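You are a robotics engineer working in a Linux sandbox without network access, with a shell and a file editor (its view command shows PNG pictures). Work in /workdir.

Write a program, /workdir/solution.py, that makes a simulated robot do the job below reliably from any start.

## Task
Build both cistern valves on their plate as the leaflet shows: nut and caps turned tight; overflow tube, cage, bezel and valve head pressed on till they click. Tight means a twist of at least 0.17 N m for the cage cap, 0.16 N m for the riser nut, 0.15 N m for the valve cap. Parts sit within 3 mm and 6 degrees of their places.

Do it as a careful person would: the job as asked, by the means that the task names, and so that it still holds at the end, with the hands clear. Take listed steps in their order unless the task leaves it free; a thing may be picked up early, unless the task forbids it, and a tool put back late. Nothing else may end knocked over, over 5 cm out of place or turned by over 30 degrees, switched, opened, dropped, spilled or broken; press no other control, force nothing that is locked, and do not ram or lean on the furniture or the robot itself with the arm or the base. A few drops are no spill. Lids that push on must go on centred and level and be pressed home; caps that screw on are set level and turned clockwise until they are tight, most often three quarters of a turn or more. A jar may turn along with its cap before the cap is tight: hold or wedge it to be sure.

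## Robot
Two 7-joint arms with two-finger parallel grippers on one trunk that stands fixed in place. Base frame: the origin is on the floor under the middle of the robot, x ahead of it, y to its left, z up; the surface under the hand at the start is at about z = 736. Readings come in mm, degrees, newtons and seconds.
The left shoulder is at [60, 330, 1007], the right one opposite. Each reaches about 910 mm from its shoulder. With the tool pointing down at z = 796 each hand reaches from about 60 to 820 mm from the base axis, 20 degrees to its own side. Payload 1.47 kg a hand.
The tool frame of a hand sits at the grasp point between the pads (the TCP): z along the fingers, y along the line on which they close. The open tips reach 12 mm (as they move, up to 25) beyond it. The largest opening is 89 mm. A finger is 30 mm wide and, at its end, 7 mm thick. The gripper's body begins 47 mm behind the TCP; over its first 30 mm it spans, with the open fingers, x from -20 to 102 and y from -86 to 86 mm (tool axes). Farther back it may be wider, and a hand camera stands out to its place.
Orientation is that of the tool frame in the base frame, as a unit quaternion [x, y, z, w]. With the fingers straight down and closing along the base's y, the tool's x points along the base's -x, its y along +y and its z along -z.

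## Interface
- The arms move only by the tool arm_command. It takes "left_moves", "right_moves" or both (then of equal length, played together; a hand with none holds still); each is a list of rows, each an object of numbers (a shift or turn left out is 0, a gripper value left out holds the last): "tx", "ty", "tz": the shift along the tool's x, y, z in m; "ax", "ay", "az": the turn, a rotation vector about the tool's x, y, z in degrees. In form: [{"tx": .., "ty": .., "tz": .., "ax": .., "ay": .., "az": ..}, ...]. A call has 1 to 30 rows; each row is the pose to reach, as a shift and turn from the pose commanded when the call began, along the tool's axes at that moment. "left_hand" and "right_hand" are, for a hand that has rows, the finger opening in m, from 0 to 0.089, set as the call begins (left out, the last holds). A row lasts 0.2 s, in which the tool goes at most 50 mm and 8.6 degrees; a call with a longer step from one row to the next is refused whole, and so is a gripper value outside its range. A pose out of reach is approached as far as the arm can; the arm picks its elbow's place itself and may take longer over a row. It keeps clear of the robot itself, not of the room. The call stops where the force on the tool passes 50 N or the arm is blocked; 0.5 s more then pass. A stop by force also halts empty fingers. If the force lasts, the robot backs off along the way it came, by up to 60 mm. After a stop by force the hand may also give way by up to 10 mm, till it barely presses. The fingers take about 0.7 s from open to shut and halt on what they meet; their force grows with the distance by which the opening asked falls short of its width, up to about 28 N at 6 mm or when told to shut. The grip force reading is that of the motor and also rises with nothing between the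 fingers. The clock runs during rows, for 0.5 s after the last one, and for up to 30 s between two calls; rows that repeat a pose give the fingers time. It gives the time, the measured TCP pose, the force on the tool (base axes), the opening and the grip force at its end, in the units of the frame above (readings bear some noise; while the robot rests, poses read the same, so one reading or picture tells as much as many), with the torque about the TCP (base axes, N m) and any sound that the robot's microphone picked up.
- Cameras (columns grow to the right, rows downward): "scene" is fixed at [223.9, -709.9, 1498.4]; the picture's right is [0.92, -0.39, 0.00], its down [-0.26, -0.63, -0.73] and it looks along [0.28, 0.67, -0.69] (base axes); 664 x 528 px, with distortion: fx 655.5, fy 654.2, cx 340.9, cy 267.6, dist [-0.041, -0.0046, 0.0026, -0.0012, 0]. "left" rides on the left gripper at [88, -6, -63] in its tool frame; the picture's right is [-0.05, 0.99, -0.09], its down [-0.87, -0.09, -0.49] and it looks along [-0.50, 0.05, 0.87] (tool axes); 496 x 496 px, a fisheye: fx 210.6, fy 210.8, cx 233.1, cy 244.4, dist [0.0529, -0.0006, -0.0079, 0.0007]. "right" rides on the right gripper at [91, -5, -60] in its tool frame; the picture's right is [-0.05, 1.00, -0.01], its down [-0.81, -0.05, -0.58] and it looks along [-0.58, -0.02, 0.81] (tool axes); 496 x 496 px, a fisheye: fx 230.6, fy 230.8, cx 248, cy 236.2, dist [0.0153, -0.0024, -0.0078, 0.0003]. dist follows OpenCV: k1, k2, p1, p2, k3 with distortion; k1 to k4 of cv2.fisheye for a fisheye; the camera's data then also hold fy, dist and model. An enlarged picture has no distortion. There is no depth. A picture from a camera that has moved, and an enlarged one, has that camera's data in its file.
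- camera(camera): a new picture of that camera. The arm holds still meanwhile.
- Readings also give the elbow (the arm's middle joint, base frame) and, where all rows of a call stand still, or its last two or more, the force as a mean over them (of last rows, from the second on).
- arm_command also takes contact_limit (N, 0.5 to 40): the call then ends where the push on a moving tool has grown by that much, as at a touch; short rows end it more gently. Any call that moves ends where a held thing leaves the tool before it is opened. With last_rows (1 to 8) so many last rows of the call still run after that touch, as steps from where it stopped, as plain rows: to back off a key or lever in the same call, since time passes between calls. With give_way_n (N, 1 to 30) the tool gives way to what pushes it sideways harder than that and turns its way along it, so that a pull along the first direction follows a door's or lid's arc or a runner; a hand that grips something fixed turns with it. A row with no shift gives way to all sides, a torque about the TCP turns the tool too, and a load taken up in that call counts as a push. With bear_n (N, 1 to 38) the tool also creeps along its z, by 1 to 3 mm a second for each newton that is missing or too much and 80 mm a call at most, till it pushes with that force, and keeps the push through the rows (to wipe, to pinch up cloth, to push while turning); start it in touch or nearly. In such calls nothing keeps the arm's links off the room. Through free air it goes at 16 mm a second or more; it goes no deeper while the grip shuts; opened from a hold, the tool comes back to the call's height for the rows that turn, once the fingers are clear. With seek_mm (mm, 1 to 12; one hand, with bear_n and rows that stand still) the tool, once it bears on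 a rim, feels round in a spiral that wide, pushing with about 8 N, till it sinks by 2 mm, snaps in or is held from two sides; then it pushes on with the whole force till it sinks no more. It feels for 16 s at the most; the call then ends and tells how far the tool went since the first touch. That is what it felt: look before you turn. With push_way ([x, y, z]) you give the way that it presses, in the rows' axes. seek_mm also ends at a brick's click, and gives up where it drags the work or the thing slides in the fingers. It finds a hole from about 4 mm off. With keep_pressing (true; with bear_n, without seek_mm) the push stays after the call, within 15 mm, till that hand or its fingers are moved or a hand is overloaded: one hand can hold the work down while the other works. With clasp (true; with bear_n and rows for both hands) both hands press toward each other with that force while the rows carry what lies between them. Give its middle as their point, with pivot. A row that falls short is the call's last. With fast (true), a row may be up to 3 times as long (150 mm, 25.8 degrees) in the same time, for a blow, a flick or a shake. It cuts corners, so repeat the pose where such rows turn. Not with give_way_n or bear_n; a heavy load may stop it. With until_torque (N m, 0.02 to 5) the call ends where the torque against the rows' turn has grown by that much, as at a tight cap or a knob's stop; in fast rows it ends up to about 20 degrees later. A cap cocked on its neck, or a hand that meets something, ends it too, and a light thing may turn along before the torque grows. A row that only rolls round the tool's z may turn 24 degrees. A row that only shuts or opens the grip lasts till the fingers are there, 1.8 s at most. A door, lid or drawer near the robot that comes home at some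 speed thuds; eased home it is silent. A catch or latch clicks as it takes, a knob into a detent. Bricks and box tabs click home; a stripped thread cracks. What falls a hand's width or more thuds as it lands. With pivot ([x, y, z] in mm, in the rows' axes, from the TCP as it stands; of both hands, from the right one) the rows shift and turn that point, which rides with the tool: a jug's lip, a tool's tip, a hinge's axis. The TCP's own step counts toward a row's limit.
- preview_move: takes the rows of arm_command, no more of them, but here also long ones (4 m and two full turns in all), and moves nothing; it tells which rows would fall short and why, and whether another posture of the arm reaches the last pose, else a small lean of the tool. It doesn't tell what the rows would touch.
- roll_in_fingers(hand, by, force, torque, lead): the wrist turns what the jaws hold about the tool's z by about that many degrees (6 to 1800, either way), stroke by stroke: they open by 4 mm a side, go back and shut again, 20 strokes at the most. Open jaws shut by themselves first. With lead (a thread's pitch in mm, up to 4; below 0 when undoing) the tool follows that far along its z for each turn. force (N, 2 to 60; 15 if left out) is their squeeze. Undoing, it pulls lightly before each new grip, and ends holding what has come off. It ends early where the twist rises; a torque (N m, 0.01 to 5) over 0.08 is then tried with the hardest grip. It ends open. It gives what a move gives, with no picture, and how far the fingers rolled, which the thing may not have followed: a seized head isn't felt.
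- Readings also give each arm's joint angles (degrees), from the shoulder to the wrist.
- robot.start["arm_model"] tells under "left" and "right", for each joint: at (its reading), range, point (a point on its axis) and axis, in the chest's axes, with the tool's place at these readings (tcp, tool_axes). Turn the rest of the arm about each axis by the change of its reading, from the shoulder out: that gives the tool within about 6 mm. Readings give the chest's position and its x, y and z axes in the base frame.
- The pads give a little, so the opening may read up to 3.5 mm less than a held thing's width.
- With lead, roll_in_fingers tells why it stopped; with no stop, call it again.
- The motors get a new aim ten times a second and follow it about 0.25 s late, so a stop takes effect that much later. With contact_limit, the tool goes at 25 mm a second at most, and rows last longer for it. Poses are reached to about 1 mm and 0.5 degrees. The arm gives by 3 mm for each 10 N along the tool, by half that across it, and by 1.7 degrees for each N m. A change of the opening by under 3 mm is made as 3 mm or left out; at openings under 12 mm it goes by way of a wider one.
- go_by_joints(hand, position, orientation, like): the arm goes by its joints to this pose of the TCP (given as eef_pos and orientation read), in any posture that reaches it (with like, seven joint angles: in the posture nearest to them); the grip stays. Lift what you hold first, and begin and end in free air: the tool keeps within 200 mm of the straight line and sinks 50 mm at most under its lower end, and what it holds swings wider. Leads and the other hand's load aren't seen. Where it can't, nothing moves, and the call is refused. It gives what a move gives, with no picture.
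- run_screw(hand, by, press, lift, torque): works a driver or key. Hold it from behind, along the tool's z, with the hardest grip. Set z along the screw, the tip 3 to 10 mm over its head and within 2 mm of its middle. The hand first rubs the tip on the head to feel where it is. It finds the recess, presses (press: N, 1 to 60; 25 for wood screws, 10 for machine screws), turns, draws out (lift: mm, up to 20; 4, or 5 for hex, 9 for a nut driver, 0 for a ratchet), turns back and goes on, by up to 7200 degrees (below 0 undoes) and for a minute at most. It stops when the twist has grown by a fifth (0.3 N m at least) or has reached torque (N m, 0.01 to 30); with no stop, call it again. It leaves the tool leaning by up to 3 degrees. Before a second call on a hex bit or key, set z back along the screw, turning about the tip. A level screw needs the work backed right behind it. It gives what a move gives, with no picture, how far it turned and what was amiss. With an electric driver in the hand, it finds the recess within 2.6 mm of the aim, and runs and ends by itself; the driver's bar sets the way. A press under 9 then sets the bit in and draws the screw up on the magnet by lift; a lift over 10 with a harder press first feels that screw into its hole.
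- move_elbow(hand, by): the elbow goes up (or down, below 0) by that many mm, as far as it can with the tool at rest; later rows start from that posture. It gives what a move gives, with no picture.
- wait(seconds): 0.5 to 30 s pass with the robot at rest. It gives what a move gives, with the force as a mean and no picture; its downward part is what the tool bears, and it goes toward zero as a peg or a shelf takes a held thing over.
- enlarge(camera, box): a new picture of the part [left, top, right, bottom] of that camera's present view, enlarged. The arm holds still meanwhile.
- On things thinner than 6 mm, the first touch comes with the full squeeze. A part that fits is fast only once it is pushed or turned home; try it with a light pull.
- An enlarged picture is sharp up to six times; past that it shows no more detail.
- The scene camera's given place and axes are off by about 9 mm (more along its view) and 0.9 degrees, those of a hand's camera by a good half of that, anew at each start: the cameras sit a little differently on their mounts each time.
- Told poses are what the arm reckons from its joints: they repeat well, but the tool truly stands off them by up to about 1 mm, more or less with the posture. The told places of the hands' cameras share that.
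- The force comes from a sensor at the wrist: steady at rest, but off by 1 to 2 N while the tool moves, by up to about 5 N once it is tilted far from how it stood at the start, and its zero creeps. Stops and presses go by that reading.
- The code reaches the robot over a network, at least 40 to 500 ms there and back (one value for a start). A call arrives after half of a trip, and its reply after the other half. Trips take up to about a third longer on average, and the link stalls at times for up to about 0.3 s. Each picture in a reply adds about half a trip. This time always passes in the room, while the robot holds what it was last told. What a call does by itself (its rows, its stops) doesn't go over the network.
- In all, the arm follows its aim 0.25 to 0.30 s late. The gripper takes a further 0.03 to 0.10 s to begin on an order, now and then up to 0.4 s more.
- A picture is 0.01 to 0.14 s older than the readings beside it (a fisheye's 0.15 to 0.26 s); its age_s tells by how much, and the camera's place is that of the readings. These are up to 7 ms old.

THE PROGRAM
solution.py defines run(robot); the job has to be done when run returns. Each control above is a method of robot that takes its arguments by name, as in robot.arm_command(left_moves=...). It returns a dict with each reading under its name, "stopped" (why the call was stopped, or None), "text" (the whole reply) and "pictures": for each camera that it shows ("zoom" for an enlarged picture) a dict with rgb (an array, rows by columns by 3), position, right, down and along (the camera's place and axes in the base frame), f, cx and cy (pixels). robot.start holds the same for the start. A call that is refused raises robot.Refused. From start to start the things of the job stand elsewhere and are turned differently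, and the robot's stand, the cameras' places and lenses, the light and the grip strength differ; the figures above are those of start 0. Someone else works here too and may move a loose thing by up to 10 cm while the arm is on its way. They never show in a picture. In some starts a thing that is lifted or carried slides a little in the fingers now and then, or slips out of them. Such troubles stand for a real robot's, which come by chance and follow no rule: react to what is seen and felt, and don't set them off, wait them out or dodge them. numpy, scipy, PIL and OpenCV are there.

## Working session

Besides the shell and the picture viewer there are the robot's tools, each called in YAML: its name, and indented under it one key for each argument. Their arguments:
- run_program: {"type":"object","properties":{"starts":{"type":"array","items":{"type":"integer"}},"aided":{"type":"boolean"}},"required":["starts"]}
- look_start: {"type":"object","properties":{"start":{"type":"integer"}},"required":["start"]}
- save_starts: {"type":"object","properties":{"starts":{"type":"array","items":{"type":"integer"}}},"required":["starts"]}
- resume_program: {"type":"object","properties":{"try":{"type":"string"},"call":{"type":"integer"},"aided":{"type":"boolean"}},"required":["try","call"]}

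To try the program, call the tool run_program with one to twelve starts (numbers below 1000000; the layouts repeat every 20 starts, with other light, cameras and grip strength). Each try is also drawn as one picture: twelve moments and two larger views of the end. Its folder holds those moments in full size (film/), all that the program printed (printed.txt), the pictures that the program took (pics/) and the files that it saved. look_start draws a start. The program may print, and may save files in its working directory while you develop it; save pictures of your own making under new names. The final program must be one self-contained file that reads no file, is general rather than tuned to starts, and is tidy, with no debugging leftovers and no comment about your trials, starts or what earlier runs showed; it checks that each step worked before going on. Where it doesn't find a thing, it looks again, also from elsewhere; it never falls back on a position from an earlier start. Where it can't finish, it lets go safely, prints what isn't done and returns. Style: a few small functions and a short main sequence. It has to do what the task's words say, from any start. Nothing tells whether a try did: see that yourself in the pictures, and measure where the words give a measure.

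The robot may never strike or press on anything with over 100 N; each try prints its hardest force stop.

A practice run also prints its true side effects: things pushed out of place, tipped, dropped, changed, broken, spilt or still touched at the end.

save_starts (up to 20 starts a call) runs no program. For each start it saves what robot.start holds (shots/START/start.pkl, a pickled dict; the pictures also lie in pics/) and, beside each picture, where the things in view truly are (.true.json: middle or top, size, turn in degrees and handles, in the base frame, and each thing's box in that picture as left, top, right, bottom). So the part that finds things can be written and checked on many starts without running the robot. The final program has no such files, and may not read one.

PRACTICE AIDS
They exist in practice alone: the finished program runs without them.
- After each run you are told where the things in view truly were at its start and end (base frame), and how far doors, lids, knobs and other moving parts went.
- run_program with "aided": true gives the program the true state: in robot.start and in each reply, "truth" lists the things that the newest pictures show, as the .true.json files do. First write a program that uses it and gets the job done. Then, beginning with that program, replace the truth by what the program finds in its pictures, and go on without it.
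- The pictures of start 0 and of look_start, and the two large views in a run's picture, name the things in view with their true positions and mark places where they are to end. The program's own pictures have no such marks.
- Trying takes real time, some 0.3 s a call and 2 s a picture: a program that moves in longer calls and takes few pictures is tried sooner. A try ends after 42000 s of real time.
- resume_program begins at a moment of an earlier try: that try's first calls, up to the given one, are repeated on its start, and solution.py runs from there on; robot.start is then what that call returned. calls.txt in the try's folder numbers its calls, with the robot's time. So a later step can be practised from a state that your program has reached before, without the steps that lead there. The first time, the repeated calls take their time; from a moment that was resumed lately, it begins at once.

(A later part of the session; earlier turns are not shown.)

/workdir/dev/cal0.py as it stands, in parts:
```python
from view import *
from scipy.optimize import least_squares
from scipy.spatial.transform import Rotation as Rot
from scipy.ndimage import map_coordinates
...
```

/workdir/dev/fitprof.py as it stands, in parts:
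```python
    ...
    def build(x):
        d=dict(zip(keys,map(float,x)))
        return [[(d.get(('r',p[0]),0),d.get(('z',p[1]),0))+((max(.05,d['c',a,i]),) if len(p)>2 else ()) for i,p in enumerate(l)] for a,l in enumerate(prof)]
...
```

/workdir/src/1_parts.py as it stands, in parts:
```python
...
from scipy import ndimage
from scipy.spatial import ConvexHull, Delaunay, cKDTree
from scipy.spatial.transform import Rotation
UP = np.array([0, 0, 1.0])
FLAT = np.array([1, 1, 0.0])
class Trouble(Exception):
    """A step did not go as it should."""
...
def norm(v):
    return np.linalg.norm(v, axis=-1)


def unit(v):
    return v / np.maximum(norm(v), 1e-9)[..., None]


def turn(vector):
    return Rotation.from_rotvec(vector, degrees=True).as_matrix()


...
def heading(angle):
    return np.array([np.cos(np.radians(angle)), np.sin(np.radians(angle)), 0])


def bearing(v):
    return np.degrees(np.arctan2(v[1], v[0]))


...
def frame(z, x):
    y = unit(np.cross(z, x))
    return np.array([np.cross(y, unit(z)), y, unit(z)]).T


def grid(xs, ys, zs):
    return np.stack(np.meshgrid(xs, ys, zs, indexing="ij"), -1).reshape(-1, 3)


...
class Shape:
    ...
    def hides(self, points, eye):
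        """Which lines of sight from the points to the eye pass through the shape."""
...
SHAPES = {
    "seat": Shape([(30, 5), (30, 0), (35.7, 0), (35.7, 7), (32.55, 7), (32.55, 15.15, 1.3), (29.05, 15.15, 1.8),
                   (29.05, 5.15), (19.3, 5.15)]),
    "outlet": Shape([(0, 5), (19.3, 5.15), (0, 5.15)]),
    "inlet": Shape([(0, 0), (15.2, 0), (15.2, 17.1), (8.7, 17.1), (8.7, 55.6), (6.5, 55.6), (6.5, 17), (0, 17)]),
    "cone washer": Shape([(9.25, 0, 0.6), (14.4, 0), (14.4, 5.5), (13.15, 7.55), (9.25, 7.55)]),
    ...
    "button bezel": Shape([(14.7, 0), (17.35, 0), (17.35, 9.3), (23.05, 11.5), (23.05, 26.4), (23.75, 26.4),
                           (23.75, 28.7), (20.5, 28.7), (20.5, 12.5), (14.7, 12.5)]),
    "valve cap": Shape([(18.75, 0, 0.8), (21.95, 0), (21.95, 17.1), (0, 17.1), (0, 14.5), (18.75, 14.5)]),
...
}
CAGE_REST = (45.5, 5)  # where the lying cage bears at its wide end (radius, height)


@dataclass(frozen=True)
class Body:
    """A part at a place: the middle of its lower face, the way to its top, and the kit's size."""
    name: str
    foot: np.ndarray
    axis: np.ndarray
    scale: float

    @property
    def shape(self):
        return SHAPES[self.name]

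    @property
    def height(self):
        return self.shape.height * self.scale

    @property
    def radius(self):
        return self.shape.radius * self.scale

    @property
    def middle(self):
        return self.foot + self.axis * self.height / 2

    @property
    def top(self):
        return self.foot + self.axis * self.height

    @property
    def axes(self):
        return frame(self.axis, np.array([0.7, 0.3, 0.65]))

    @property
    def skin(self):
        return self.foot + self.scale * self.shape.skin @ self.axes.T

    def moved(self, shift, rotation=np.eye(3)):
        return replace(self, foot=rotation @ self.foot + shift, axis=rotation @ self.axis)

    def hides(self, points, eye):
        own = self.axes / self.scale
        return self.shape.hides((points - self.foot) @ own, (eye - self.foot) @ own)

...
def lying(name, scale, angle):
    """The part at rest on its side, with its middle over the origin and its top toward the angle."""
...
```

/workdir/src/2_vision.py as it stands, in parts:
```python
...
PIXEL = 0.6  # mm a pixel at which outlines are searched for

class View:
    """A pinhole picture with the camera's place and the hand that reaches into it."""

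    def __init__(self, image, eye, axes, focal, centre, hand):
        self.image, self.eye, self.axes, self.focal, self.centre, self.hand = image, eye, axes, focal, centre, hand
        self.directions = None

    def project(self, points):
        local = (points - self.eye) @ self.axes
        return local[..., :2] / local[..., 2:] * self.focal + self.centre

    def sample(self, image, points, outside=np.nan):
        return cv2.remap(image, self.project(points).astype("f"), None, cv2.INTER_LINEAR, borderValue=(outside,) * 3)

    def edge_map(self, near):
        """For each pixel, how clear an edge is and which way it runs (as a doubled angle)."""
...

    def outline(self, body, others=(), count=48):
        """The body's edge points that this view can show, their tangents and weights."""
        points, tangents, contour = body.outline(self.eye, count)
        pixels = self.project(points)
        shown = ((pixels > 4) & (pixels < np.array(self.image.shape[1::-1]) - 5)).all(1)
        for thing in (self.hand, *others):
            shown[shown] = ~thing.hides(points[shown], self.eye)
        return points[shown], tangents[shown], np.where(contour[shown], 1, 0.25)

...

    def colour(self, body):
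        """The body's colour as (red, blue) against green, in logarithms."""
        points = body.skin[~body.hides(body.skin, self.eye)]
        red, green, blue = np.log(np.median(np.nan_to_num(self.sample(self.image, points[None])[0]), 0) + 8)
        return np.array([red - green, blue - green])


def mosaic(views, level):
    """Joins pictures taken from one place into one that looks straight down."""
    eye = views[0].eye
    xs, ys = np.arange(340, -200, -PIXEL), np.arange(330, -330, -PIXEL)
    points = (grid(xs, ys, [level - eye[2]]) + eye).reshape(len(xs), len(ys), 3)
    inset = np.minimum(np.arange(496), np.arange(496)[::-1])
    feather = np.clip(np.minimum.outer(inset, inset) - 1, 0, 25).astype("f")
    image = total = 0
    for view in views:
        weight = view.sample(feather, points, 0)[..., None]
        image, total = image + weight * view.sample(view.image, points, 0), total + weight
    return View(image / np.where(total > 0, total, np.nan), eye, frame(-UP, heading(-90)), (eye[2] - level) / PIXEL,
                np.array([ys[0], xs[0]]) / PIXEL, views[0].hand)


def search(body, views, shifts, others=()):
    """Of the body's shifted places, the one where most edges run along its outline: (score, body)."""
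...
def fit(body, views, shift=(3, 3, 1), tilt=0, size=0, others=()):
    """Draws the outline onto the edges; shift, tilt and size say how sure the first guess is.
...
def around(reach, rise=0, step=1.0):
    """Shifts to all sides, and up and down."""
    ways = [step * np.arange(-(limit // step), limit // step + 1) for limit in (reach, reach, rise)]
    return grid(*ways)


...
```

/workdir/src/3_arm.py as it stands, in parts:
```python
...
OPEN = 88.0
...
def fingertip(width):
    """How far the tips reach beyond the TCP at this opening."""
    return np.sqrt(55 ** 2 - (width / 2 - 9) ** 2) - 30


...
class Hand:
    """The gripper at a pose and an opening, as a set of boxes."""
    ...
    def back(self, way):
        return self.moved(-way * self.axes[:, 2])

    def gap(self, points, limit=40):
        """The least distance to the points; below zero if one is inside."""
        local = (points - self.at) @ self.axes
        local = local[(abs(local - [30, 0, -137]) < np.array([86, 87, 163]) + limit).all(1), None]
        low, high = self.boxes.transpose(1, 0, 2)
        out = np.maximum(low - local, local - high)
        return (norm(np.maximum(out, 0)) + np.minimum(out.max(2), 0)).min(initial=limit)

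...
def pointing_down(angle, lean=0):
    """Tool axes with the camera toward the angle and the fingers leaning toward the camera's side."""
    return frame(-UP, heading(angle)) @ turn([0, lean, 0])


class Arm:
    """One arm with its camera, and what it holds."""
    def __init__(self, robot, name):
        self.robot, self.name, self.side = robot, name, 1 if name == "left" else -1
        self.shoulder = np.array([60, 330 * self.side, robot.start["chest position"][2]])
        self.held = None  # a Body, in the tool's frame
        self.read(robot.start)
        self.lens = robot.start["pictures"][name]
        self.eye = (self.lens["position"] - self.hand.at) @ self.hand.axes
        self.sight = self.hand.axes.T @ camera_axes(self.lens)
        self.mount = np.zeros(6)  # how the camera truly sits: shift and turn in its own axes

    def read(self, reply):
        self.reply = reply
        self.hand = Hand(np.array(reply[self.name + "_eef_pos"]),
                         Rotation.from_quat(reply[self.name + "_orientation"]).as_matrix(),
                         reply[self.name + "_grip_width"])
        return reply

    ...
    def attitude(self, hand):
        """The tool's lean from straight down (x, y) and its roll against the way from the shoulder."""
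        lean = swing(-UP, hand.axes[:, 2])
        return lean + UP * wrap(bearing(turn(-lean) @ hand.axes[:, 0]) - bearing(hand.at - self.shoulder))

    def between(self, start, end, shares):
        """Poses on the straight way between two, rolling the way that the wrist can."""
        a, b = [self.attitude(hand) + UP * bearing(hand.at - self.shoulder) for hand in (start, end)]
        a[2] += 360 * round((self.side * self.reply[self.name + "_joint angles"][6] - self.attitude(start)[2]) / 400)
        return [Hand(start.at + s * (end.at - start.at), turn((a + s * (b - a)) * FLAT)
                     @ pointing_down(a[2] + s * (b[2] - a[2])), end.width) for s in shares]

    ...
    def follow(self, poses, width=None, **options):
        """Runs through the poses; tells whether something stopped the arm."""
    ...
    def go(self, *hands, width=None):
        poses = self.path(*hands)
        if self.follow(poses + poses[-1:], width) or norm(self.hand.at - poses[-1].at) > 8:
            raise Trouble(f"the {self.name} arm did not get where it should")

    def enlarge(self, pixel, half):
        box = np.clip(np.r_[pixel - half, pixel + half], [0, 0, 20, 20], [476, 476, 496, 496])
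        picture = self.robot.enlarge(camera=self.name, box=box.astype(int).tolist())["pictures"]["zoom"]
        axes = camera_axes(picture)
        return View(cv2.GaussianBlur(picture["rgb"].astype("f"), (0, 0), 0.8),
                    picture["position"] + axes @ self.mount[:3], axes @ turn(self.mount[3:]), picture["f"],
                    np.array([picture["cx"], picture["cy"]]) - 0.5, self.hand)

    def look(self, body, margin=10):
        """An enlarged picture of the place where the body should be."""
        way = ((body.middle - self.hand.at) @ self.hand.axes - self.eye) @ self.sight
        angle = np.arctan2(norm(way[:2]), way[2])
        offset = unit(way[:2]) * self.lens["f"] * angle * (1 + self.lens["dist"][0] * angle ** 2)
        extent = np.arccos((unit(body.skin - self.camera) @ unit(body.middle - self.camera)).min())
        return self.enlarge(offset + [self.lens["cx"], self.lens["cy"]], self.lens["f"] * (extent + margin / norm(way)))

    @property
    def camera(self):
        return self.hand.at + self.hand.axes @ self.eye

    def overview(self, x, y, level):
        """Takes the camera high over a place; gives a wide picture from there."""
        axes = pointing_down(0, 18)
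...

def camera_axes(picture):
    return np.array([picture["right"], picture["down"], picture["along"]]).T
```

View /tmp/a.png

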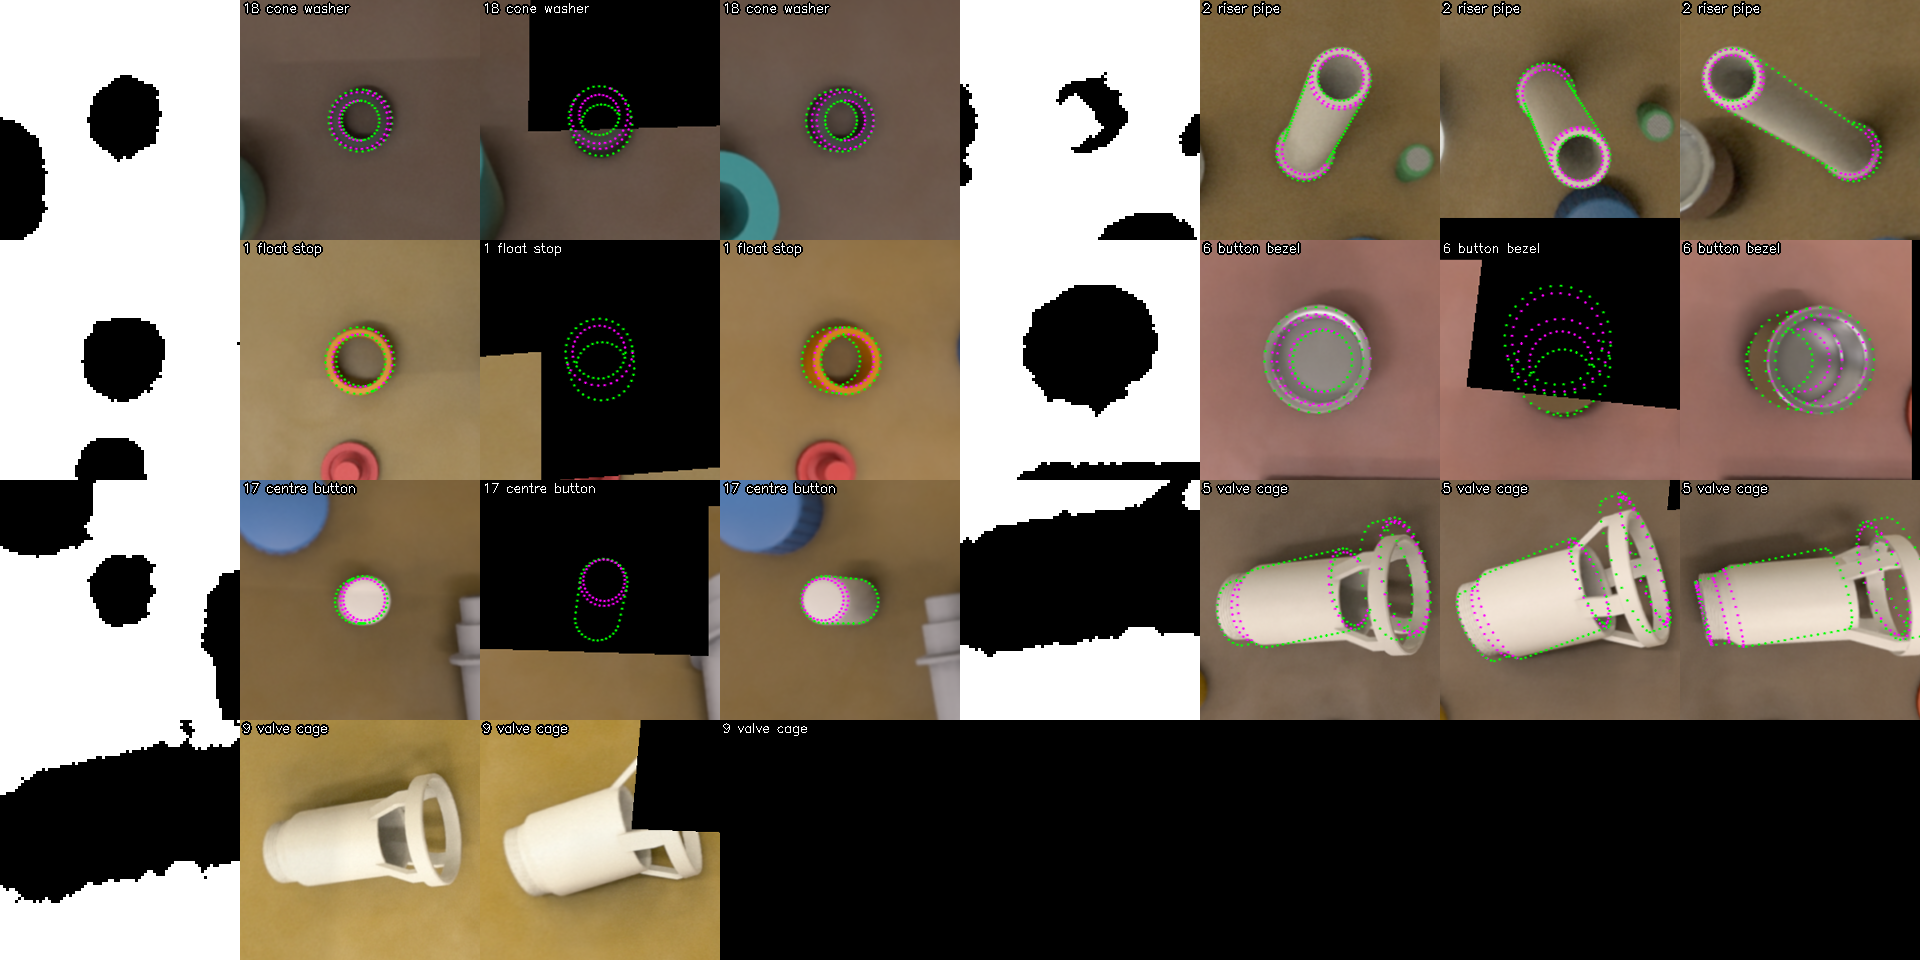

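```bash
cd /workdir && python - <<'E'
s=open('src/1_parts.py').read()
s=s.replace('''(23.75, 28.7), (20.5, 28.7), (20.5, 12.5), (14.7, 12.5)]),''','''(23.75, 28.7), (20.5, 28.7), (20.5, 12.5), (0, 12.5), (0, 9.5), (14.7, 9.5)]),''')
s=s.replace('''CAGE_REST =''','''TINTS = {  # log red/green and log blue/green against the plate; the other parts are white, grey or black
    "outlet seal": (0.9, -0.15), "grit filter": (-0.27, -0.33), "half flush float": (-0.17, 0.33),
    "float spacer": (0.3, -1.15), "float stop": (0.6, -0.6), "full flush float": (-0.34, -0.5),
    "fill float": (-0.43, -0.07), "diaphragm": (0.9, -0.2), "valve cap": (-0.44, 0.48), "ring button": (0.17, -0.16),
}
CAGE_REST =''')
s=s.replace('''@dataclass(frozen=True)
class Body:''','''@dataclass(frozen=True)
class Step:
    """One part's turn in the leaflet."""
    name: str
    post: str  # what it is centred on
    level: float  # its lower face above the plate, once home
    hold: float  # how far below its top the fingertips reach
    proud: float = 0  # how far above home it stops until it is pressed or turned
    torque: float = 0  # N m, if it screws on


LEAFLET = [
    Step("cone washer", "inlet", 17.1, 6),
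    Step("outlet seal", "outlet", 5.15, 10),
    Step("grit filter", "inlet", 44.2, 7.5),
    Step("overflow tube", "outlet seal", 10.5, 30, proud=8),
    Step("riser pipe", "inlet", 24.7, 30),
    Step("half flush float", "overflow tube", 37, 9),
    Step("riser nut", "riser pipe", 8.2, 7, proud=9, torque=0.16),
    Step("float spacer", "overflow tube", 62, 13),
    Step("float stop", "riser pipe", 31, 6),
    Step("full flush float", "overflow tube", 79.1, 13),
    Step("fill float", "riser pipe", 44.3, 25),
    Step("valve cage", "seat", 7, 45, proud=6),
    Step("valve head", "riser pipe", 101.5, 16, proud=8),
    Step("cage cap", "valve cage", 113.3, 21, proud=9, torque=0.17),
    Step("diaphragm", "valve head", 118.7, 5.5),
    Step("button bezel", "cage cap", 127.8, 16, proud=6),
    Step("valve cap", "valve head", 119.4, 14, proud=9, torque=0.15),
    Step("ring button", "button bezel", 140.3, 6),
    Step("centre button", "ring button", 140.3, 6),
]


@dataclass(frozen=True)
class Body:''')
s=s.replace('''    @property
    def axes(self):
        return frame(self.axis''','''    @property
    def upright(self):
        return self.axis[2] > 0.9

    @property
    def axes(self):
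        return frame(self.axis''')
open('src/1_parts.py','w').write(s)
s=open('src/2_vision.py').read()
s=s.replace('''        pixels = self.project(points)
        shown = ((pixels > 4) & (pixels < np.array(self.image.shape[1::-1]) - 5)).all(1)
        for thing in (self.hand, *others):
            shown[shown] = ~thing.hides(points[shown], self.eye)
''','''        shown = self.shows(points, others)
''')
s=s.replace('''    def outline(self, body, others=(), count=48):''','''    def shows(self, points, others=()):
        shown = (self.sample(self.image, points[None])[0, :, 0] >= 0) & ((points - self.eye) @ self.axes[:, 2] > 0)
        for thing in (self.hand, *others):
            shown[shown] = ~thing.hides(points[shown], self.eye)
        return shown

    def outline(self, body, others=(), count=48):''')
s=s.replace('''    def colour(self, body):
        """The body's colour as (red, blue) against green, in logarithms."""
        points = body.skin[~body.hides(body.skin, self.eye)]
''','''    def tint(self, points):
''')
s=s.replace("np.arange(340, -200, -PIXEL)","np.arange(360, -190, -PIXEL)")
open('src/2_vision.py','w').write(s)
s=open('src/3_arm.py').read()
a=s.index('    def enlarge('); b=s.index('        picture = self.robot.enlarge')
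s=s[:a]+'''    def enlarge(self, way, spread):
        """A picture in that direction from the camera, reaching so many degrees to each side."""
        way, lens = way @ self.hand.axes @ self.sight, self.lens
        angle = np.arctan2(norm(way[:2]), way[2])
        pixel = unit(way[:2]) * lens["f"] * angle * (1 + lens["dist"][0] * angle ** 2) + [lens["cx"], lens["cy"]]
        half = lens["f"] * np.radians(spread)
        box = np.clip(np.r_[pixel - half, pixel + half], [0, 0, 20, 20], [476, 476, 496, 496])
'''+s[b:]
a=s.index('    def look('); b=s.index('def camera_axes')
s=s[:a]+'''    def look(self, body, margin=10):
        """An enlarged picture of the place where the body should be."""
        camera = self.hand.at + self.hand.axes @ self.eye
        rays = unit(body.skin - camera)
        way = unit(rays.min(0) + rays.max(0))
        return self.enlarge(way, np.degrees(np.arccos((rays @ way).min()) + margin / norm(body.middle - camera)))

    def overview(self, level):
        """A wide picture of the table under the camera."""
        ways = [turn([side, 0, 0]) @ turn([0, -ahead, 0]) @ -UP for side in (-29, 0, 29) for ahead in (-6, 25)]
        return mosaic([self.enlarge(way, 17.5) for way in ways], level)


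'''+s[b:]
open('src/3_arm.py','w').write(s)
E
cat > src/4_survey.py <<'E'


# ---------------------------------------------------------------- what lies where

CELL = 1.5
PLATE = grid(np.linspace(-117.3, 126.7, 50), np.linspace(-57.2, 57.2, 24), [0])  # from between its two posts
PLATE_HEIGHT = 10


def bare_table(views, ground):
    """Which of the ground points show as smooth table in some view."""
    bare = np.zeros(ground.shape[:2], bool)
    for view in views:
        edges = norm(view.sample(view.edge_map(ground[0, 0]), ground)) + 0 * view.sample(view.image, ground)[..., 0]
        labels = ndimage.label(ndimage.binary_erosion(edges < 0.15 + 3 * np.nanmedian(edges)))[0]
        bare |= ndimage.binary_dilation(labels == np.bincount(labels.ravel())[1:].argmax() + 1, iterations=2)
    return bare


def grown(mask, by):
    if by < 0:
        return ~grown(~mask, -by)
    return ndimage.distance_transform_edt(~mask) * CELL <= by


def rests(name, scale, fallen):
    """The ways in which a part can rest on the origin."""
    upright = Body(name, np.zeros(3), UP, scale)
    return [upright] + [lying(name, scale, angle) for angle in range(0, 360 * fallen, 4 if upright.height > 60 else 8)]


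def sightings(poses, views, cells, covered):
    """The likeliest places of a part among the cells: [(match, body, the view that shows it best)]."""
    found = []
    for pose in poses:
        places = cells
        for end in () if pose.upright else (pose.foot, pose.top):
            places = places[covered(places + 0.8 * end)]
        patches = (places[:, :2] // 70) @ [100, 1]
        for patch in np.unique(patches):
            shifts = places[patches == patch]
            body = pose.moved(shifts.mean(0))
            near = sorted(views, key=lambda view: norm(view.eye - body.foot))[:4]
            near = [view for view in near if view.shows(body.middle[None])[0]]
            found += [(*search(body, near[:2], shifts - shifts.mean(0)), near)] if near else []
    return [(*fit(body, near[:3], *leeway(body)), near[0]) for _, body, near in sorted(found, key=first)[-10:]]


def leeway(body):
    """How far the place and the tilt of a part on the table may be off its first guess."""
    return ((3, 3, 0.7), 0.3) if body.upright else ((3, 3, 3), 5)


class Bench:
    """What is known of the table and of the things on it."""

    def __init__(self):
        self.level, self.scale = 740.0, 1.0
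        self.fitted, self.loose = {}, {}
        self.clutter = self.spots = np.zeros((0, 3))
        self.white = np.zeros(2)

    @property
    def plate(self):
        seat, inlet = self.fitted["seat"].foot, self.fitted["inlet"].foot
        return (seat + inlet) / 2 + self.scale * PLATE @ frame(UP, seat - inlet).T

    def obstacles(self, *but):
        bodies = [body for name, body in {**self.fitted, **self.loose}.items() if name not in but]
        return np.vstack([self.clutter] + [body.skin for body in bodies])

    def home(self, step):
        """The part of this step where it belongs."""
        level = self.level + (PLATE_HEIGHT + step.level) * self.scale
        return Body(step.name, self.fitted[step.post].top * FLAT + level * UP, UP, self.scale)

    def stack(self, body):
        """The other fitted things on the same axis."""
        return [other for other in self.fitted.values()
                if other.name != body.name and norm((other.foot - body.foot) * FLAT) < 30]

    def take_stock(self, views, names):
        """Finds the named parts in the overviews, and what else there is to keep clear of."""
        xs, ys = np.arange(190, 1040, CELL), np.arange(-750, 750, CELL)
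        ground = grid(xs, ys, [self.level]).reshape(len(xs), len(ys), 3)
        bare = ~grown(grown(~bare_table(views, ground), -2), 2)
        plate = cKDTree(self.plate[:, :2]).query(ground[..., :2], distance_upper_bound=4)[0] < 4
        large = grown(grown(~bare & ~plate, -60), 64)
        covered = grown(grown(~bare & ~plate & ~large, 18), -16)
        cells, wide = ground[grown(covered, -4)], grown(covered, 3)

        def is_covered(points):
            return wide[tuple(np.clip(((points - ground[0, 0])[:, :2] / CELL).astype(int), 0, [len(xs) - 1, len(ys) - 1]).T)]

        guesses = []
        for name in names:
            tint = np.array(TINTS.get(name, (0.05, -0.05)))
            poses = rests(name, self.scale, SHAPES[name].height > 95)
            for match, body, view in sightings(poses, views, cells, is_covered):
                seen = view.tint(body.skin[~body.hides(body.skin, view.eye)]) - view.white
                guesses.append((match - 0.03 * (norm(seen - tint) / (0.08 + 0.25 * norm(tint))) ** 2, body))
        for score, body in sorted(guesses, key=first, reverse=True):
            if score > 0.15 and body.name not in self.loose and not any(overlap(body, b) for b in self.loose.values()):
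                self.loose[body.name] = body

        known = cKDTree(np.vstack([self.plate] + [body.skin for body in self.loose.values()])[:, :2])
        odd = ground[::3, ::3][(~bare & ~large)[::3, ::3]]
        odd = odd[known.query(odd[:, :2])[0] > 14] + 13 * UP
        depth = np.cumsum(ndimage.maximum_filter1d(large, 30, 1) & (xs[:, None] > self.plate[:, 0].max()), 0) * CELL
        leaflet = (ground + 2.4 * depth[..., None] * UP)[::3, ::8][((depth > 0) & (depth < 120))[::3, ::8]]
        self.clutter = np.vstack([self.plate, odd, leaflet[abs(leaflet[:, 1] - self.plate[:, 1].mean()) < 450]])
        self.spots = ground[::16, ::16][grown(~large & ~plate, -45)[::16, ::16]]


def overlap(a, b):
    """Whether two parts would have to be in each other."""
    cores = [np.linspace(body.foot, body.top, 9)[2:-2] * FLAT for body in (a, b)]
    return norm(cores[0][:, None] - cores[1]).min() < 0.6 * (a.radius + b.radius)
E
cat > src/5_work.py <<'E'


# ---------------------------------------------------------------- getting about

LOOKOUTS = [(420, 140), (680, 140), (680, 440), (400, 440)]


def travel(arm, bench, goal):
    """Goes up, across above everything on the table, and down to the goal."""
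    points = bench.obstacles()
    tallest = max([body.skin[:, 2].max() for body in bench.loose.values()], default=bench.level)
    tree = cKDTree(points)

    def is_free(hand):
        load = arm.held.moved(hand.at, hand.axes).skin if arm.held else hand.at[None]
        return min(hand.lowest - tallest, load[:, 2].min() - tallest, hand.gap(points), tree.query(load)[0].min()) > 14

    for height in max(arm.hand.at[2], goal.at[2]) + np.arange(0, 300, 12):
        corners = [hand.moved((height - hand.at[2]) * UP) for hand in (arm.hand, goal)]
        if all(is_free(hand) for hand in arm.between(*corners, np.linspace(0, 1, 25))):
            return arm.go(*corners, goal, width=None if arm.held else goal.width)
    raise Trouble(f"no free way for the {arm.name} arm")


def park(arm, bench):
    rest = Hand(np.array([270, 500 * arm.side, bench.level + 260]), pointing_down(20 * arm.side), OPEN)
    if norm(arm.hand.at - rest.at) > 20:
        travel(arm, bench, rest)


def overview(arm, bench, x, y):
    axes = pointing_down(0, 22)
    travel(arm, bench, Hand(np.array([x, y, bench.level + 430]) - axes @ arm.eye, axes, OPEN))
    return arm.overview(bench.level)


# ---------------------------------------------------------------- getting ready

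def find_seat(arm, bench):
    """The flush valve's seat, roughly."""
    for x, y in LOOKOUTS:
        view = overview(arm, bench, x, y * arm.side)
        places = grid(np.arange(-100, 301, 100) + x, np.arange(-250, 251, 100) + y * arm.side, [bench.level + PLATE_HEIGHT])
        score, seat = max((search(Body("seat", place, UP, scale), [view], around(50, 0, 2))
                           for place in places for scale in (0.96, 1.02, 1.08)), key=first)
        if score > 0.52:
            return seat
    raise Trouble("the plate was not found")


def calibrate(arm, bench, outlet):
    """Views the seat's dark outlet from several poses, to learn how the camera sits and the kit's size."""
    arm.mount[:] = 0
    rows, sides = [], []
    roll = -1 if arm.attitude(arm.hand)[2] < 0 else 1
    for angle, *offset in ((80, 0, 0, 380), (80, 90, 60, 230), (80, -20, -70, 230), (0, 40, 0, 230),
                           (-80, -20, 70, 230), (-80, 90, -60, 230), (-80, 120, 0, 380)):
        axes = pointing_down(bearing(outlet.foot - arm.shoulder) + roll * angle)
        arm.go(Hand(outlet.foot + axes @ (np.array(offset) * [1, 1, -1] - arm.eye), axes, OPEN))
        view = arm.look(outlet, 25)
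        ray = frame(outlet.foot - view.eye, view.axes[:, 0])
        seen = search(outlet, [view], around(20, 0, 1.5))[1]
        match, seen = fit(search(seen, [view], around(3, 5) * [1, 1, 5] @ ray.T)[1], [view], (20, 20, 20))
        if match > 0.5:
            way, weigh = seen.foot - view.eye, (ray * [1, 1, 0.3]).T
            rows.append(weigh @ np.c_[view.axes, np.radians(np.cross(view.axes.T, way)).T, way, -np.eye(3, 2)])
            sides.append(weigh @ (outlet.foot - seen.foot))
    if len(rows) < 5:
        raise Trouble(f"the {arm.name} camera does not show the seat clearly")
    rows, sides = np.vstack(rows), np.concatenate(sides)
    found = least_squares(lambda x: rows @ x - sides, np.zeros(9), loss="cauchy", f_scale=0.7, x_scale="jac").x
    arm.mount[:] = found[:6]
    return replace(outlet, foot=outlet.foot + np.r_[found[7:], 0], scale=outlet.scale * (1 + found[6]))


def find_inlet(arm, outlet):
    guess = Body("inlet", outlet.foot + 126 * outlet.scale * heading(-90), UP, outlet.scale)
    view = arm.look(guess, 70)
    match, inlet = fit(search(guess, [view], around(70, 0, 2))[1], [view], (3, 3, 0))
    if match < 0.3:
        raise Trouble("the inlet was not found")
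    arm.white = view.tint(np.linspace(inlet.foot, outlet.foot, 30)[10:16])
    return inlet


def feel_plate(arm, seat, inlet):
    """Touches the plate between the two valves; gives how much higher it is than it looked."""
    place = 0.55 * inlet.foot + 0.45 * seat.foot + fingertip(0) * UP
    hand = Hand(place, pointing_down(bearing(seat.foot - inlet.foot)), 0)
    arm.go(hand.back(170), width=0)
    arm.go(hand.back(30))
    if not arm.feel(hand.back(-25), 3, 2):
        raise Trouble("the plate was not felt")
    rise = arm.hand.at[2] - place[2]
    arm.go(hand.back(170))
    return rise


def get_ready(arms, bench):
    """Finds the plate, calibrates both cameras on it and looks the whole table over."""
    left, right = arms
    park(right, bench)
    outlet = replace(find_seat(left, bench), name="outlet")
    views = []
    for arm in sorted(arms, key=lambda arm: norm(arm.shoulder - outlet.foot)):
        for other in arms:
            if other is not arm:
                park(other, bench)
        outlet = calibrate(arm, bench, outlet)
        inlet = find_inlet(arm, outlet)
        if not views:
            rise = feel_plate(arm, outlet, inlet)
            arm.mount[:3] -= rise * arm.sight[2]
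            outlet, inlet = outlet.moved(rise * UP), inlet.moved(rise * UP)
        bench.fitted = {"outlet": outlet, "seat": replace(outlet, name="seat"), "inlet": inlet}
        bench.level, bench.scale = outlet.foot[2] - PLATE_HEIGHT * outlet.scale, outlet.scale
        views += [overview(arm, bench, x, y * arm.side) for x, y in LOOKOUTS]
    bench.take_stock(views, [step.name for step in LEAFLET])
E
python - <<'E'
s=open('/workdir/src/3_arm.py').read()
s=s.replace('''    def enlarge(self''','''    def line(self, goal, step):
        """Poses on the straight way to the goal, so many mm apart."""
        count = int(norm(goal.at - self.hand.at) / step) + 1
        return self.between(self.hand, goal, np.arange(1, count + 1) / count)

    def feel(self, goal, force, step):
        """Goes slowly to the goal; tells whether it touched something on the way."""
        return self.follow(self.line(goal, step), contact_limit=force)

    def enlarge(self''')
s=s.replace('''shift and turn in its own axes
''','''shift and turn in its own axes
        self.white = np.zeros(2)  # the tint that it gives the plate
''')
s=s.replace("- 0.5, self.hand)","- 0.5, self.hand, self.white)")
open('/workdir/src/3_arm.py','w').write(s)
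s=open('/workdir/src/2_vision.py').read()
a=s.index('class View:'); b=s.index('    def project(')
s=s[:a]+'''@dataclass(eq=False)
class View:
    """A pinhole picture, with the camera's place and the hand that reaches into it."""
    image: np.ndarray
    eye: np.ndarray
    axes: np.ndarray
    focal: float
    centre: np.ndarray
    hand: "Hand"
    white: np.ndarray
    directions: np.ndarray = None

'''+s[b:]
s=s.replace("/ PIXEL, views[0].hand)","/ PIXEL, views[0].hand, views[0].white)")
open('/workdir/src/2_vision.py','w').write(s)
s=open('/workdir/src/1_parts.py').read()
s=s.replace("from scipy.spatial import Conv","from scipy.optimize import least_squares\nfrom scipy.spatial import Conv")
open('/workdir/src/1_parts.py','w').write(s)
s=open('/workdir/src/4_survey.py').read()
s=s.replace("        self.white = np.zeros(2)\n","")
open('/workdir/src/4_survey.py','w').write(s)
E
cat > dev/hooks.py <<'E'

# ======================= dev hooks
import pickle, time, traceback, io, sys
np.set_printoptions(precision=2,suppress=True,linewidth=200)
class Spy:
    def __init__(s,robot,n=0): s.r=robot; s.start=robot.start; s.Refused=robot.Refused; s.n=n; s.clock=0
    def __getattr__(s,name):
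        f=getattr(s.r,name)
        def call(**kw):
            r=f(**kw); s.n+=1; s.clock=r.get('clock',s.clock); s.last=r
            if name in('arm_command','roll_in_fingers','wait'):
                a=kw.get('hand') or ('left' if 'left_moves' in kw else 'right' if 'right_moves' in kw else s.a); s.a=a
                o={k:(round(v,4) if isinstance(v,float) else v) for k,v in kw.items() if not k.endswith('_moves') and k!='pivot'}
                if o or r['stopped'] or r.get('sound'):
                    extra={k:v for k,v in r.items() if not k.startswith(('left','right','chest')) and k not in('text','pictures','clock','stopped')}
                    print(f'  #{s.n} {s.clock:.0f}s',name[:4],a[0],o,len(kw.get(a+'_moves',[])),r[a+'_eef_pos'],'F',r[a+'_force'],'M',r[a+'_moment'],'w',r[a+'_grip_width'],r[a+'_grip_force'],r['stopped'] or '',extra or '')
            return r
        return call
REC=[]; CLS={c.__name__:c for c in (Body,Hand,View,Bench,Step)}
class Pk(pickle.Pickler):
    def persistent_id(s,o): return o.__name__ if isinstance(o,type) and o.__name__ in CLS else None
class Unpk(pickle.Unpickler):
    def persistent_load(s,n): return CLS[n]
def dump(o,f):
    with open(f,'wb') as h: Pk(h).dump(o)
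def undump(f): return Unpk(open(f,'rb')).load()
def bs(b): return f'{b.name} {b.foot} ax{np.degrees(b.axis[:2]) if b.upright else b.axis} s{b.scale:.3f}'
def wrapf(owner,name,after):
    g=owner if isinstance(owner,dict) else None
    f=g[name] if g else getattr(owner,name)
    def w(*a,**k):
        r=f(*a,**k); after(r,*a,**k); return r
    if g: g[name]=w
    else: setattr(owner,name,w)
def _enl(v,arm,*a):
    v.n=arm.robot.n; REC.append(('view',v.n,replace(v,image=cv2.imencode('.png',arm.robot.last['pictures']['zoom']['rgb'])[1]),arm.name))
def _ov(v,arm,level): v.n=-arm.robot.n; REC.append(('mosaic',v.n,level))
def _fit(r,body,views,*a,**k):
    if all(v.n>0 for v in views):
        REC.append(('fit',[v.n for v in views],body,r,a,k)); print('  fit',[v.n for v in views],f'{r[0]:.2f}',bs(r[1]))
def _stock(r,bench,views,*a,**k):
    REC.append(('stock',[v.n for v in views],dict(bench.__dict__,loose=dict(bench.loose),fitted=dict(bench.fitted))))
    print('stock',len(bench.loose),'level %.1f scale %.3f'%(bench.level,bench.scale),'; '.join(f'{b.name} {b.middle.round()}' for b in bench.loose.values()))
def hook():
    G=globals()
    wrapf(Arm,'enlarge',_enl); wrapf(Arm,'overview',_ov); wrapf(G,'fit',_fit); wrapf(Bench,'take_stock',_stock)
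    wrapf(G,'calibrate',lambda r,arm,*a:print('cal',arm.name,arm.mount,bs(r)))
    wrapf(G,'least_squares',lambda r,*a,**k:print('  resid',r.fun.reshape(-1,3).T))
    wrapf(G,'feel_plate',lambda r,*a:print('rise',r))
E
cat > build.sh <<'E'
#!/bin/bash
# build.sh [dev main file]
cd /workdir; cat src/[0-9]_*.py > solution.py
if [ -n "$1" ]; then cat dev/hooks.py "$@" >> solution.py; fi
python -c "import runpy; runpy.run_path('/workdir/solution.py')" && wc -l solution.py
E
chmod +x build.sh; cat > dev/m_ready.py <<'E'
def run(robot):
    hook(); robot=Spy(robot)
    arms,bench=[Arm(robot,'left'),Arm(robot,'right')],Bench()
    t=time.time()
    try: get_ready(arms,bench)
    finally: dump(REC,'rec.pkl'); print(time.time()-t, time.strftime('%X'))
E
./build.sh dev/m_ready.py
```

```text
864 solution.py
```

run_program:
  starts: [1,10]

```text
start 1: the program ran to its end; ended at 109 s after 102 calls; force stops 0; side effects: none; picture: runs/011_start1/film.png
truly, at the start (base frame, mm): outlet seal middle [369.0, -340.0, 740.0], turned -61.0 degrees; half flush float middle [668.0, -175.0, 744.0], turned 117.0 degrees; float spacer middle [528.0, -521.0, 740.0], turned 84.0 degrees; full flush float middle [597.0, -430.0, 740.0], turned -10.0 degrees; ring button middle [438.0, 221.0, 743.0], turned 143.0 degrees; centre button middle [321.0, -424.0, 744.0], turned 123.0 degrees; cone washer middle [548.0, 130.0, 735.0], turned 42.0 degrees; grit filter middle [707.0, 114.0, 742.0], turned -158.0 degrees; riser pipe middle [472.0, -191.0, 776.0], turned 167.0 degrees; float stop middle [663.0, -92.0, 738.0], turned 174.0 degrees; fill float middle [424.0, 132.0, 751.0], turned -77.0 degrees; diaphragm middle [607.0, -87.0, 739.0], turned 87.0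 degrees; overflow tube middle [332.0, 98.0, 748.0], turned 176.0 degrees; valve cage middle [777.0, 219.0, 764.0], turned -137.0 degrees; cage cap middle [385.0, 331.0, 743.0], turned 14.0 degrees; button bezel middle [399.0, -74.0, 745.0], turned 24.0 degrees
truly, at the end (base frame, mm): outlet seal middle [369.0, -340.0, 740.0], turned -61.0 degrees; half flush float middle [668.0, -175.0, 744.0], turned 117.0 degrees; float spacer middle [528.0, -521.0, 740.0], turned 84.0 degrees; full flush float middle [597.0, -430.0, 740.0], turned -10.0 degrees; ring button middle [438.0, 221.0, 743.0], turned 143.0 degrees; centre button middle [321.0, -424.0, 744.0], turned 123.0 degrees; cone washer middle [548.0, 130.0, 735.0], turned 42.0 degrees; grit filter middle [707.0, 114.0, 742.0], turned -158.0 degrees; riser pipe middle [472.0, -191.0, 776.0], turned 167.0 degrees; float stop middle [663.0, -92.0, 738.0], turned 174.0 degrees; fill float middle [424.0, 132.0, 751.0], turned -77.0 degrees; diaphragm middle [607.0, -87.0, 739.0], turned 87.0 degrees; overflow tube middle [332.0, 98.0, 748.0], turned 176.0 degrees; valve cage middle [777.0, 219.0, 764.0], turned -137.0 degrees; cage cap middle [385.0, 331.0, 743.0], turned 14.0 degrees; button bezel middle [399.0, -74.0, 745.0], turned 24.0 degrees
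639865002147
  #31 55s arm_ l {'left_hand': 0.088} 17 [361.6, 137.3, 1069.3] F [0.4, 0.3, 0.0] M [-0.02, 0.03, -0.04] w 88.0 0.0  
  #38 59s arm_ l {'left_hand': 0.088} 9 [622.8, 139.0, 1070.6] F [0.3, 0.2, -0.8] M [-0.01, -0.02, -0.03] w 88.0 0.1  
  #45 64s arm_ l {'left_hand': 0.088} 10 [622.4, 438.7, 1070.1] F [0.0, 0.1, -0.1] M [0.0, -0.03, -0.03] w 88.0 0.1  
  #52 68s arm_ l {'left_hand': 0.088} 10 [342.0, 437.5, 1070.0] F [0.2, -0.1, -0.4] M [0.04, -0.01, -0.03] w 88.0 0.1  
  #59 72s arm_ l {'left_hand': 0.088} 8 [269.7, 500.2, 991.6] F [0.0, 0.1, 0.5] M [-0.02, -0.01, -0.01] w 88.0 0.0  
  fit [61] 0.83 outlet [512.25  25.15 749.43] ax[-0. -0.] s0.990
  fit [63] 0.82 outlet [510.14  26.08 748.52] ax[-0.  0.] s0.990
  fit [65] 0.82 outlet [510.66  24.46 748.72] ax[-0.  0.] s0.990
  fit [67] 0.82 outlet [516.96  21.66 748.23] ax[0. 0.] s0.990
  fit [69] 0.82 outlet [514.69  14.11 747.42] ax[ 0. -0.] s0.990
  fit [71] 0.82 outlet [515.79  15.92 749.79] ax[0. 0.] s0.990
  fit [73] 0.82 outlet [514.73  13.84 750.17] ax[0. 0.] s0.990
  resid [[-0.13  0.11 -0.02  0.2  -0.01 -0.3   0.11]
 [ 0.1  -0.03 -0.26  0.18 -0.11  0.3  -0.15]
 [ 0.05 -0.16  0.15  0.11  0.08 -0.13 -0.08]]
cal right [ 0.48  2.17  7.6   0.2  -0.28 -0.68] outlet [511.82  19.55 741.64] ax[0. 0.] s0.997
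  fit [74] 0.73 inlet [ 503.63 -105.01  741.64] ax[ 0. -0.] s0.997
  #75 95s arm_ r {'right_hand': 0.088} 10 [356.1, -133.2, 1067.3] F [-0.1, -0.1, -0.7] M [0.01, -0.05, -0.01] w 88.8 0.0  
  #82 99s arm_ r {'right_hand': 0.088} 9 [617.1, -134.3, 1067.6] F [0.0, -0.2, -0.4] M [0.01, -0.01, 0.02] w 88.8 0.1  
  #89 103s arm_ r {'right_hand': 0.088} 10 [617.0, -433.7, 1068.3] F [-0.2, 0.0, -0.2] M [0.01, -0.05, -0.01] w 88.8 0.0  
  #96 108s arm_ r {'right_hand': 0.088} 10 [336.5, -434.1, 1068.1] F [-0.1, -0.1, -0.3] M [0.02, -0.05, -0.01] w 88.8 0.1  
stock 19 level 731.7 scale 0.997 float spacer [ 528. -520.  739.]; half flush float [ 668. -174.  743.]; outlet seal [ 369. -339.  739.]; full flush float [ 597. -429.  739.]; riser pipe [ 472. -189.  777.]; centre button [ 321. -424.  745.]; button bezel [400. -74. 746.]; diaphragm [607. -85. 739.]; ring button [439. 220. 742.]; cage cap [386. 329. 744.]; float stop [662. -90. 738.]; riser nut [540. 322. 742.]; valve head [337. -50. 746.]; valve cap [626. 387. 740.]; cone washer [549. 131. 735.]; overflow tube [333.  97. 749.]; grit filter [706. 114. 742.]; valve cage [779. 220. 763.]; fill float [424. 132. 752.]
111.54913473129272 17:02:12

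start 10: the program crashed; ended at 16 s after 4 calls; force stops 0; side effects: none; picture: runs/011_start10/film.png
truly, at the start (base frame, mm): outlet seal middle [563.0, 167.0, 742.0], turned 16.0 degrees; half flush float middle [370.0, -270.0, 746.0], turned -14.0 degrees; float spacer middle [404.0, 110.0, 742.0], turned -101.0 degrees; full flush float middle [354.0, -52.0, 742.0], turned -44.0 degrees; ring button middle [300.0, -243.0, 745.0], turned -81.0 degrees; centre button middle [248.0, -513.0, 747.0], turned 99.0 degrees; cone washer middle [427.0, 31.0, 738.0], turned -43.0 degrees; grit filter middle [523.0, -202.0, 744.0], turned -166.0 degrees; riser pipe middle [248.0, -281.0, 778.0], turned -99.0 degrees; float stop middle [318.0, 106.0, 740.0], turned -136.0 degrees; fill float middle [268.0, -386.0, 754.0], turned 114.0 degrees; diaphragm middle [561.0, -481.0, 741.0], turned -126.0 degrees; overflow tube middle [376.0, 282.0, 750.0], turned 138.0 degrees; valve cage middle [709.0, 197.0, 766.0], turned 41.0 degrees; cage cap middle [607.0, -36.0, 746.0], turned 145.0 degrees; button bezel middle [324.0, -139.0, 748.0], turned -134.0 degrees
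truly, at the end (base frame, mm): outlet seal middle [563.0, 167.0, 742.0], turned 16.0 degrees; half flush float middle [370.0, -270.0, 746.0], turned -14.0 degrees; float spacer middle [404.0, 110.0, 742.0], turned -101.0 degrees; full flush float middle [354.0, -52.0, 742.0], turned -44.0 degrees; ring button middle [300.0, -243.0, 745.0], turned -81.0 degrees; centre button middle [248.0, -513.0, 747.0], turned 99.0 degrees; cone washer middle [427.0, 31.0, 738.0], turned -43.0 degrees; grit filter middle [523.0, -202.0, 744.0], turned -166.0 degrees; riser pipe middle [248.0, -281.0, 778.0], turned -99.0 degrees; float stop middle [318.0, 106.0, 740.0], turned -136.0 degrees; fill float middle [268.0, -386.0, 754.0], turned 114.0 degrees; diaphragm middle [561.0, -481.0, 741.0], turned -126.0 degrees; overflow tube middle [376.0, 282.0, 750.0], turned 138.0 degrees; valve cage middle [709.0, 197.0, 766.0], turned 41.0 degrees; cage cap middle [607.0, -36.0, 746.0], turned 145.0 degrees; button bezel middle [324.0, -139.0, 748.0], turned -134.0 degrees
  #1 5s arm_ r {'right_hand': 0.088} 22 [493.7, -354.8, 1044.3] F [0.3, -0.1, 0.0] M [0.02, 0.05, 0.0] w 88.8 0.0  
  #2 11s arm_ r {'right_hand': 0.088} 22 [493.6, -354.0, 1044.9] F [0.3, 0.4, -0.1] M [-0.06, 0.04, -0.01] w 88.8 0.1  
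  #3 16s arm_ r {'right_hand': 0.088} 22 [395.4, -418.8, 1043.2] F [0.4, 0.3, -0.2] M [-0.04, 0.07, 0.0] w 88.8 0.2  
7.295973062515259 17:00:28
Traceback (most recent call last):
  File "solution.py", line 863, in run
    try: get_ready(arms,bench)
         ~~~~~~~~~^^^^^^^^^^^^
  File "solution.py", line 793, in get_ready
    park(right, bench)
    ~~~~^^^^^^^^^^^^^^
  File "solution.py", line 719, in park
    travel(arm, bench, rest)
    ~~~~~~^^^^^^^^^^^^^^^^^^
  File "solution.py", line 712, in travel
    return arm.go(*corners, goal, width=None if arm.held else goal.width)
           ~~~~~~^^^^^^^^^^^^^^^^^^^^^^^^^^^^^^^^^^^^^^^^^^^^^^^^^^^^^^^^
  File "solution.py", line 535, in go
    if self.follow(poses + poses[-1:], width) or norm(self.hand.at - poses[-1].at) > 8:
       ~~~~~~~~~~~^^^^^^^^^^^^^^^^^^^^^^^^^^^
  File "solution.py", line 529, in follow
    if self.read(self.robot.arm_command(**self.rows(poses[i:i + 22]), **options))["stopped"]:
                 ~~~~~~~~~~~~~~~~~~~~~~^^^^^^^^^^^^^^^^^^^^^^^^^^^^^^^^^^^^^^^^^
  File "solution.py", line 819, in call
    r=f(**kw); s.n+=1; s.clock=r.get('clock',s.clock); s.last=r
Refused: row 1 steps farther than a row can; nothing moved
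```

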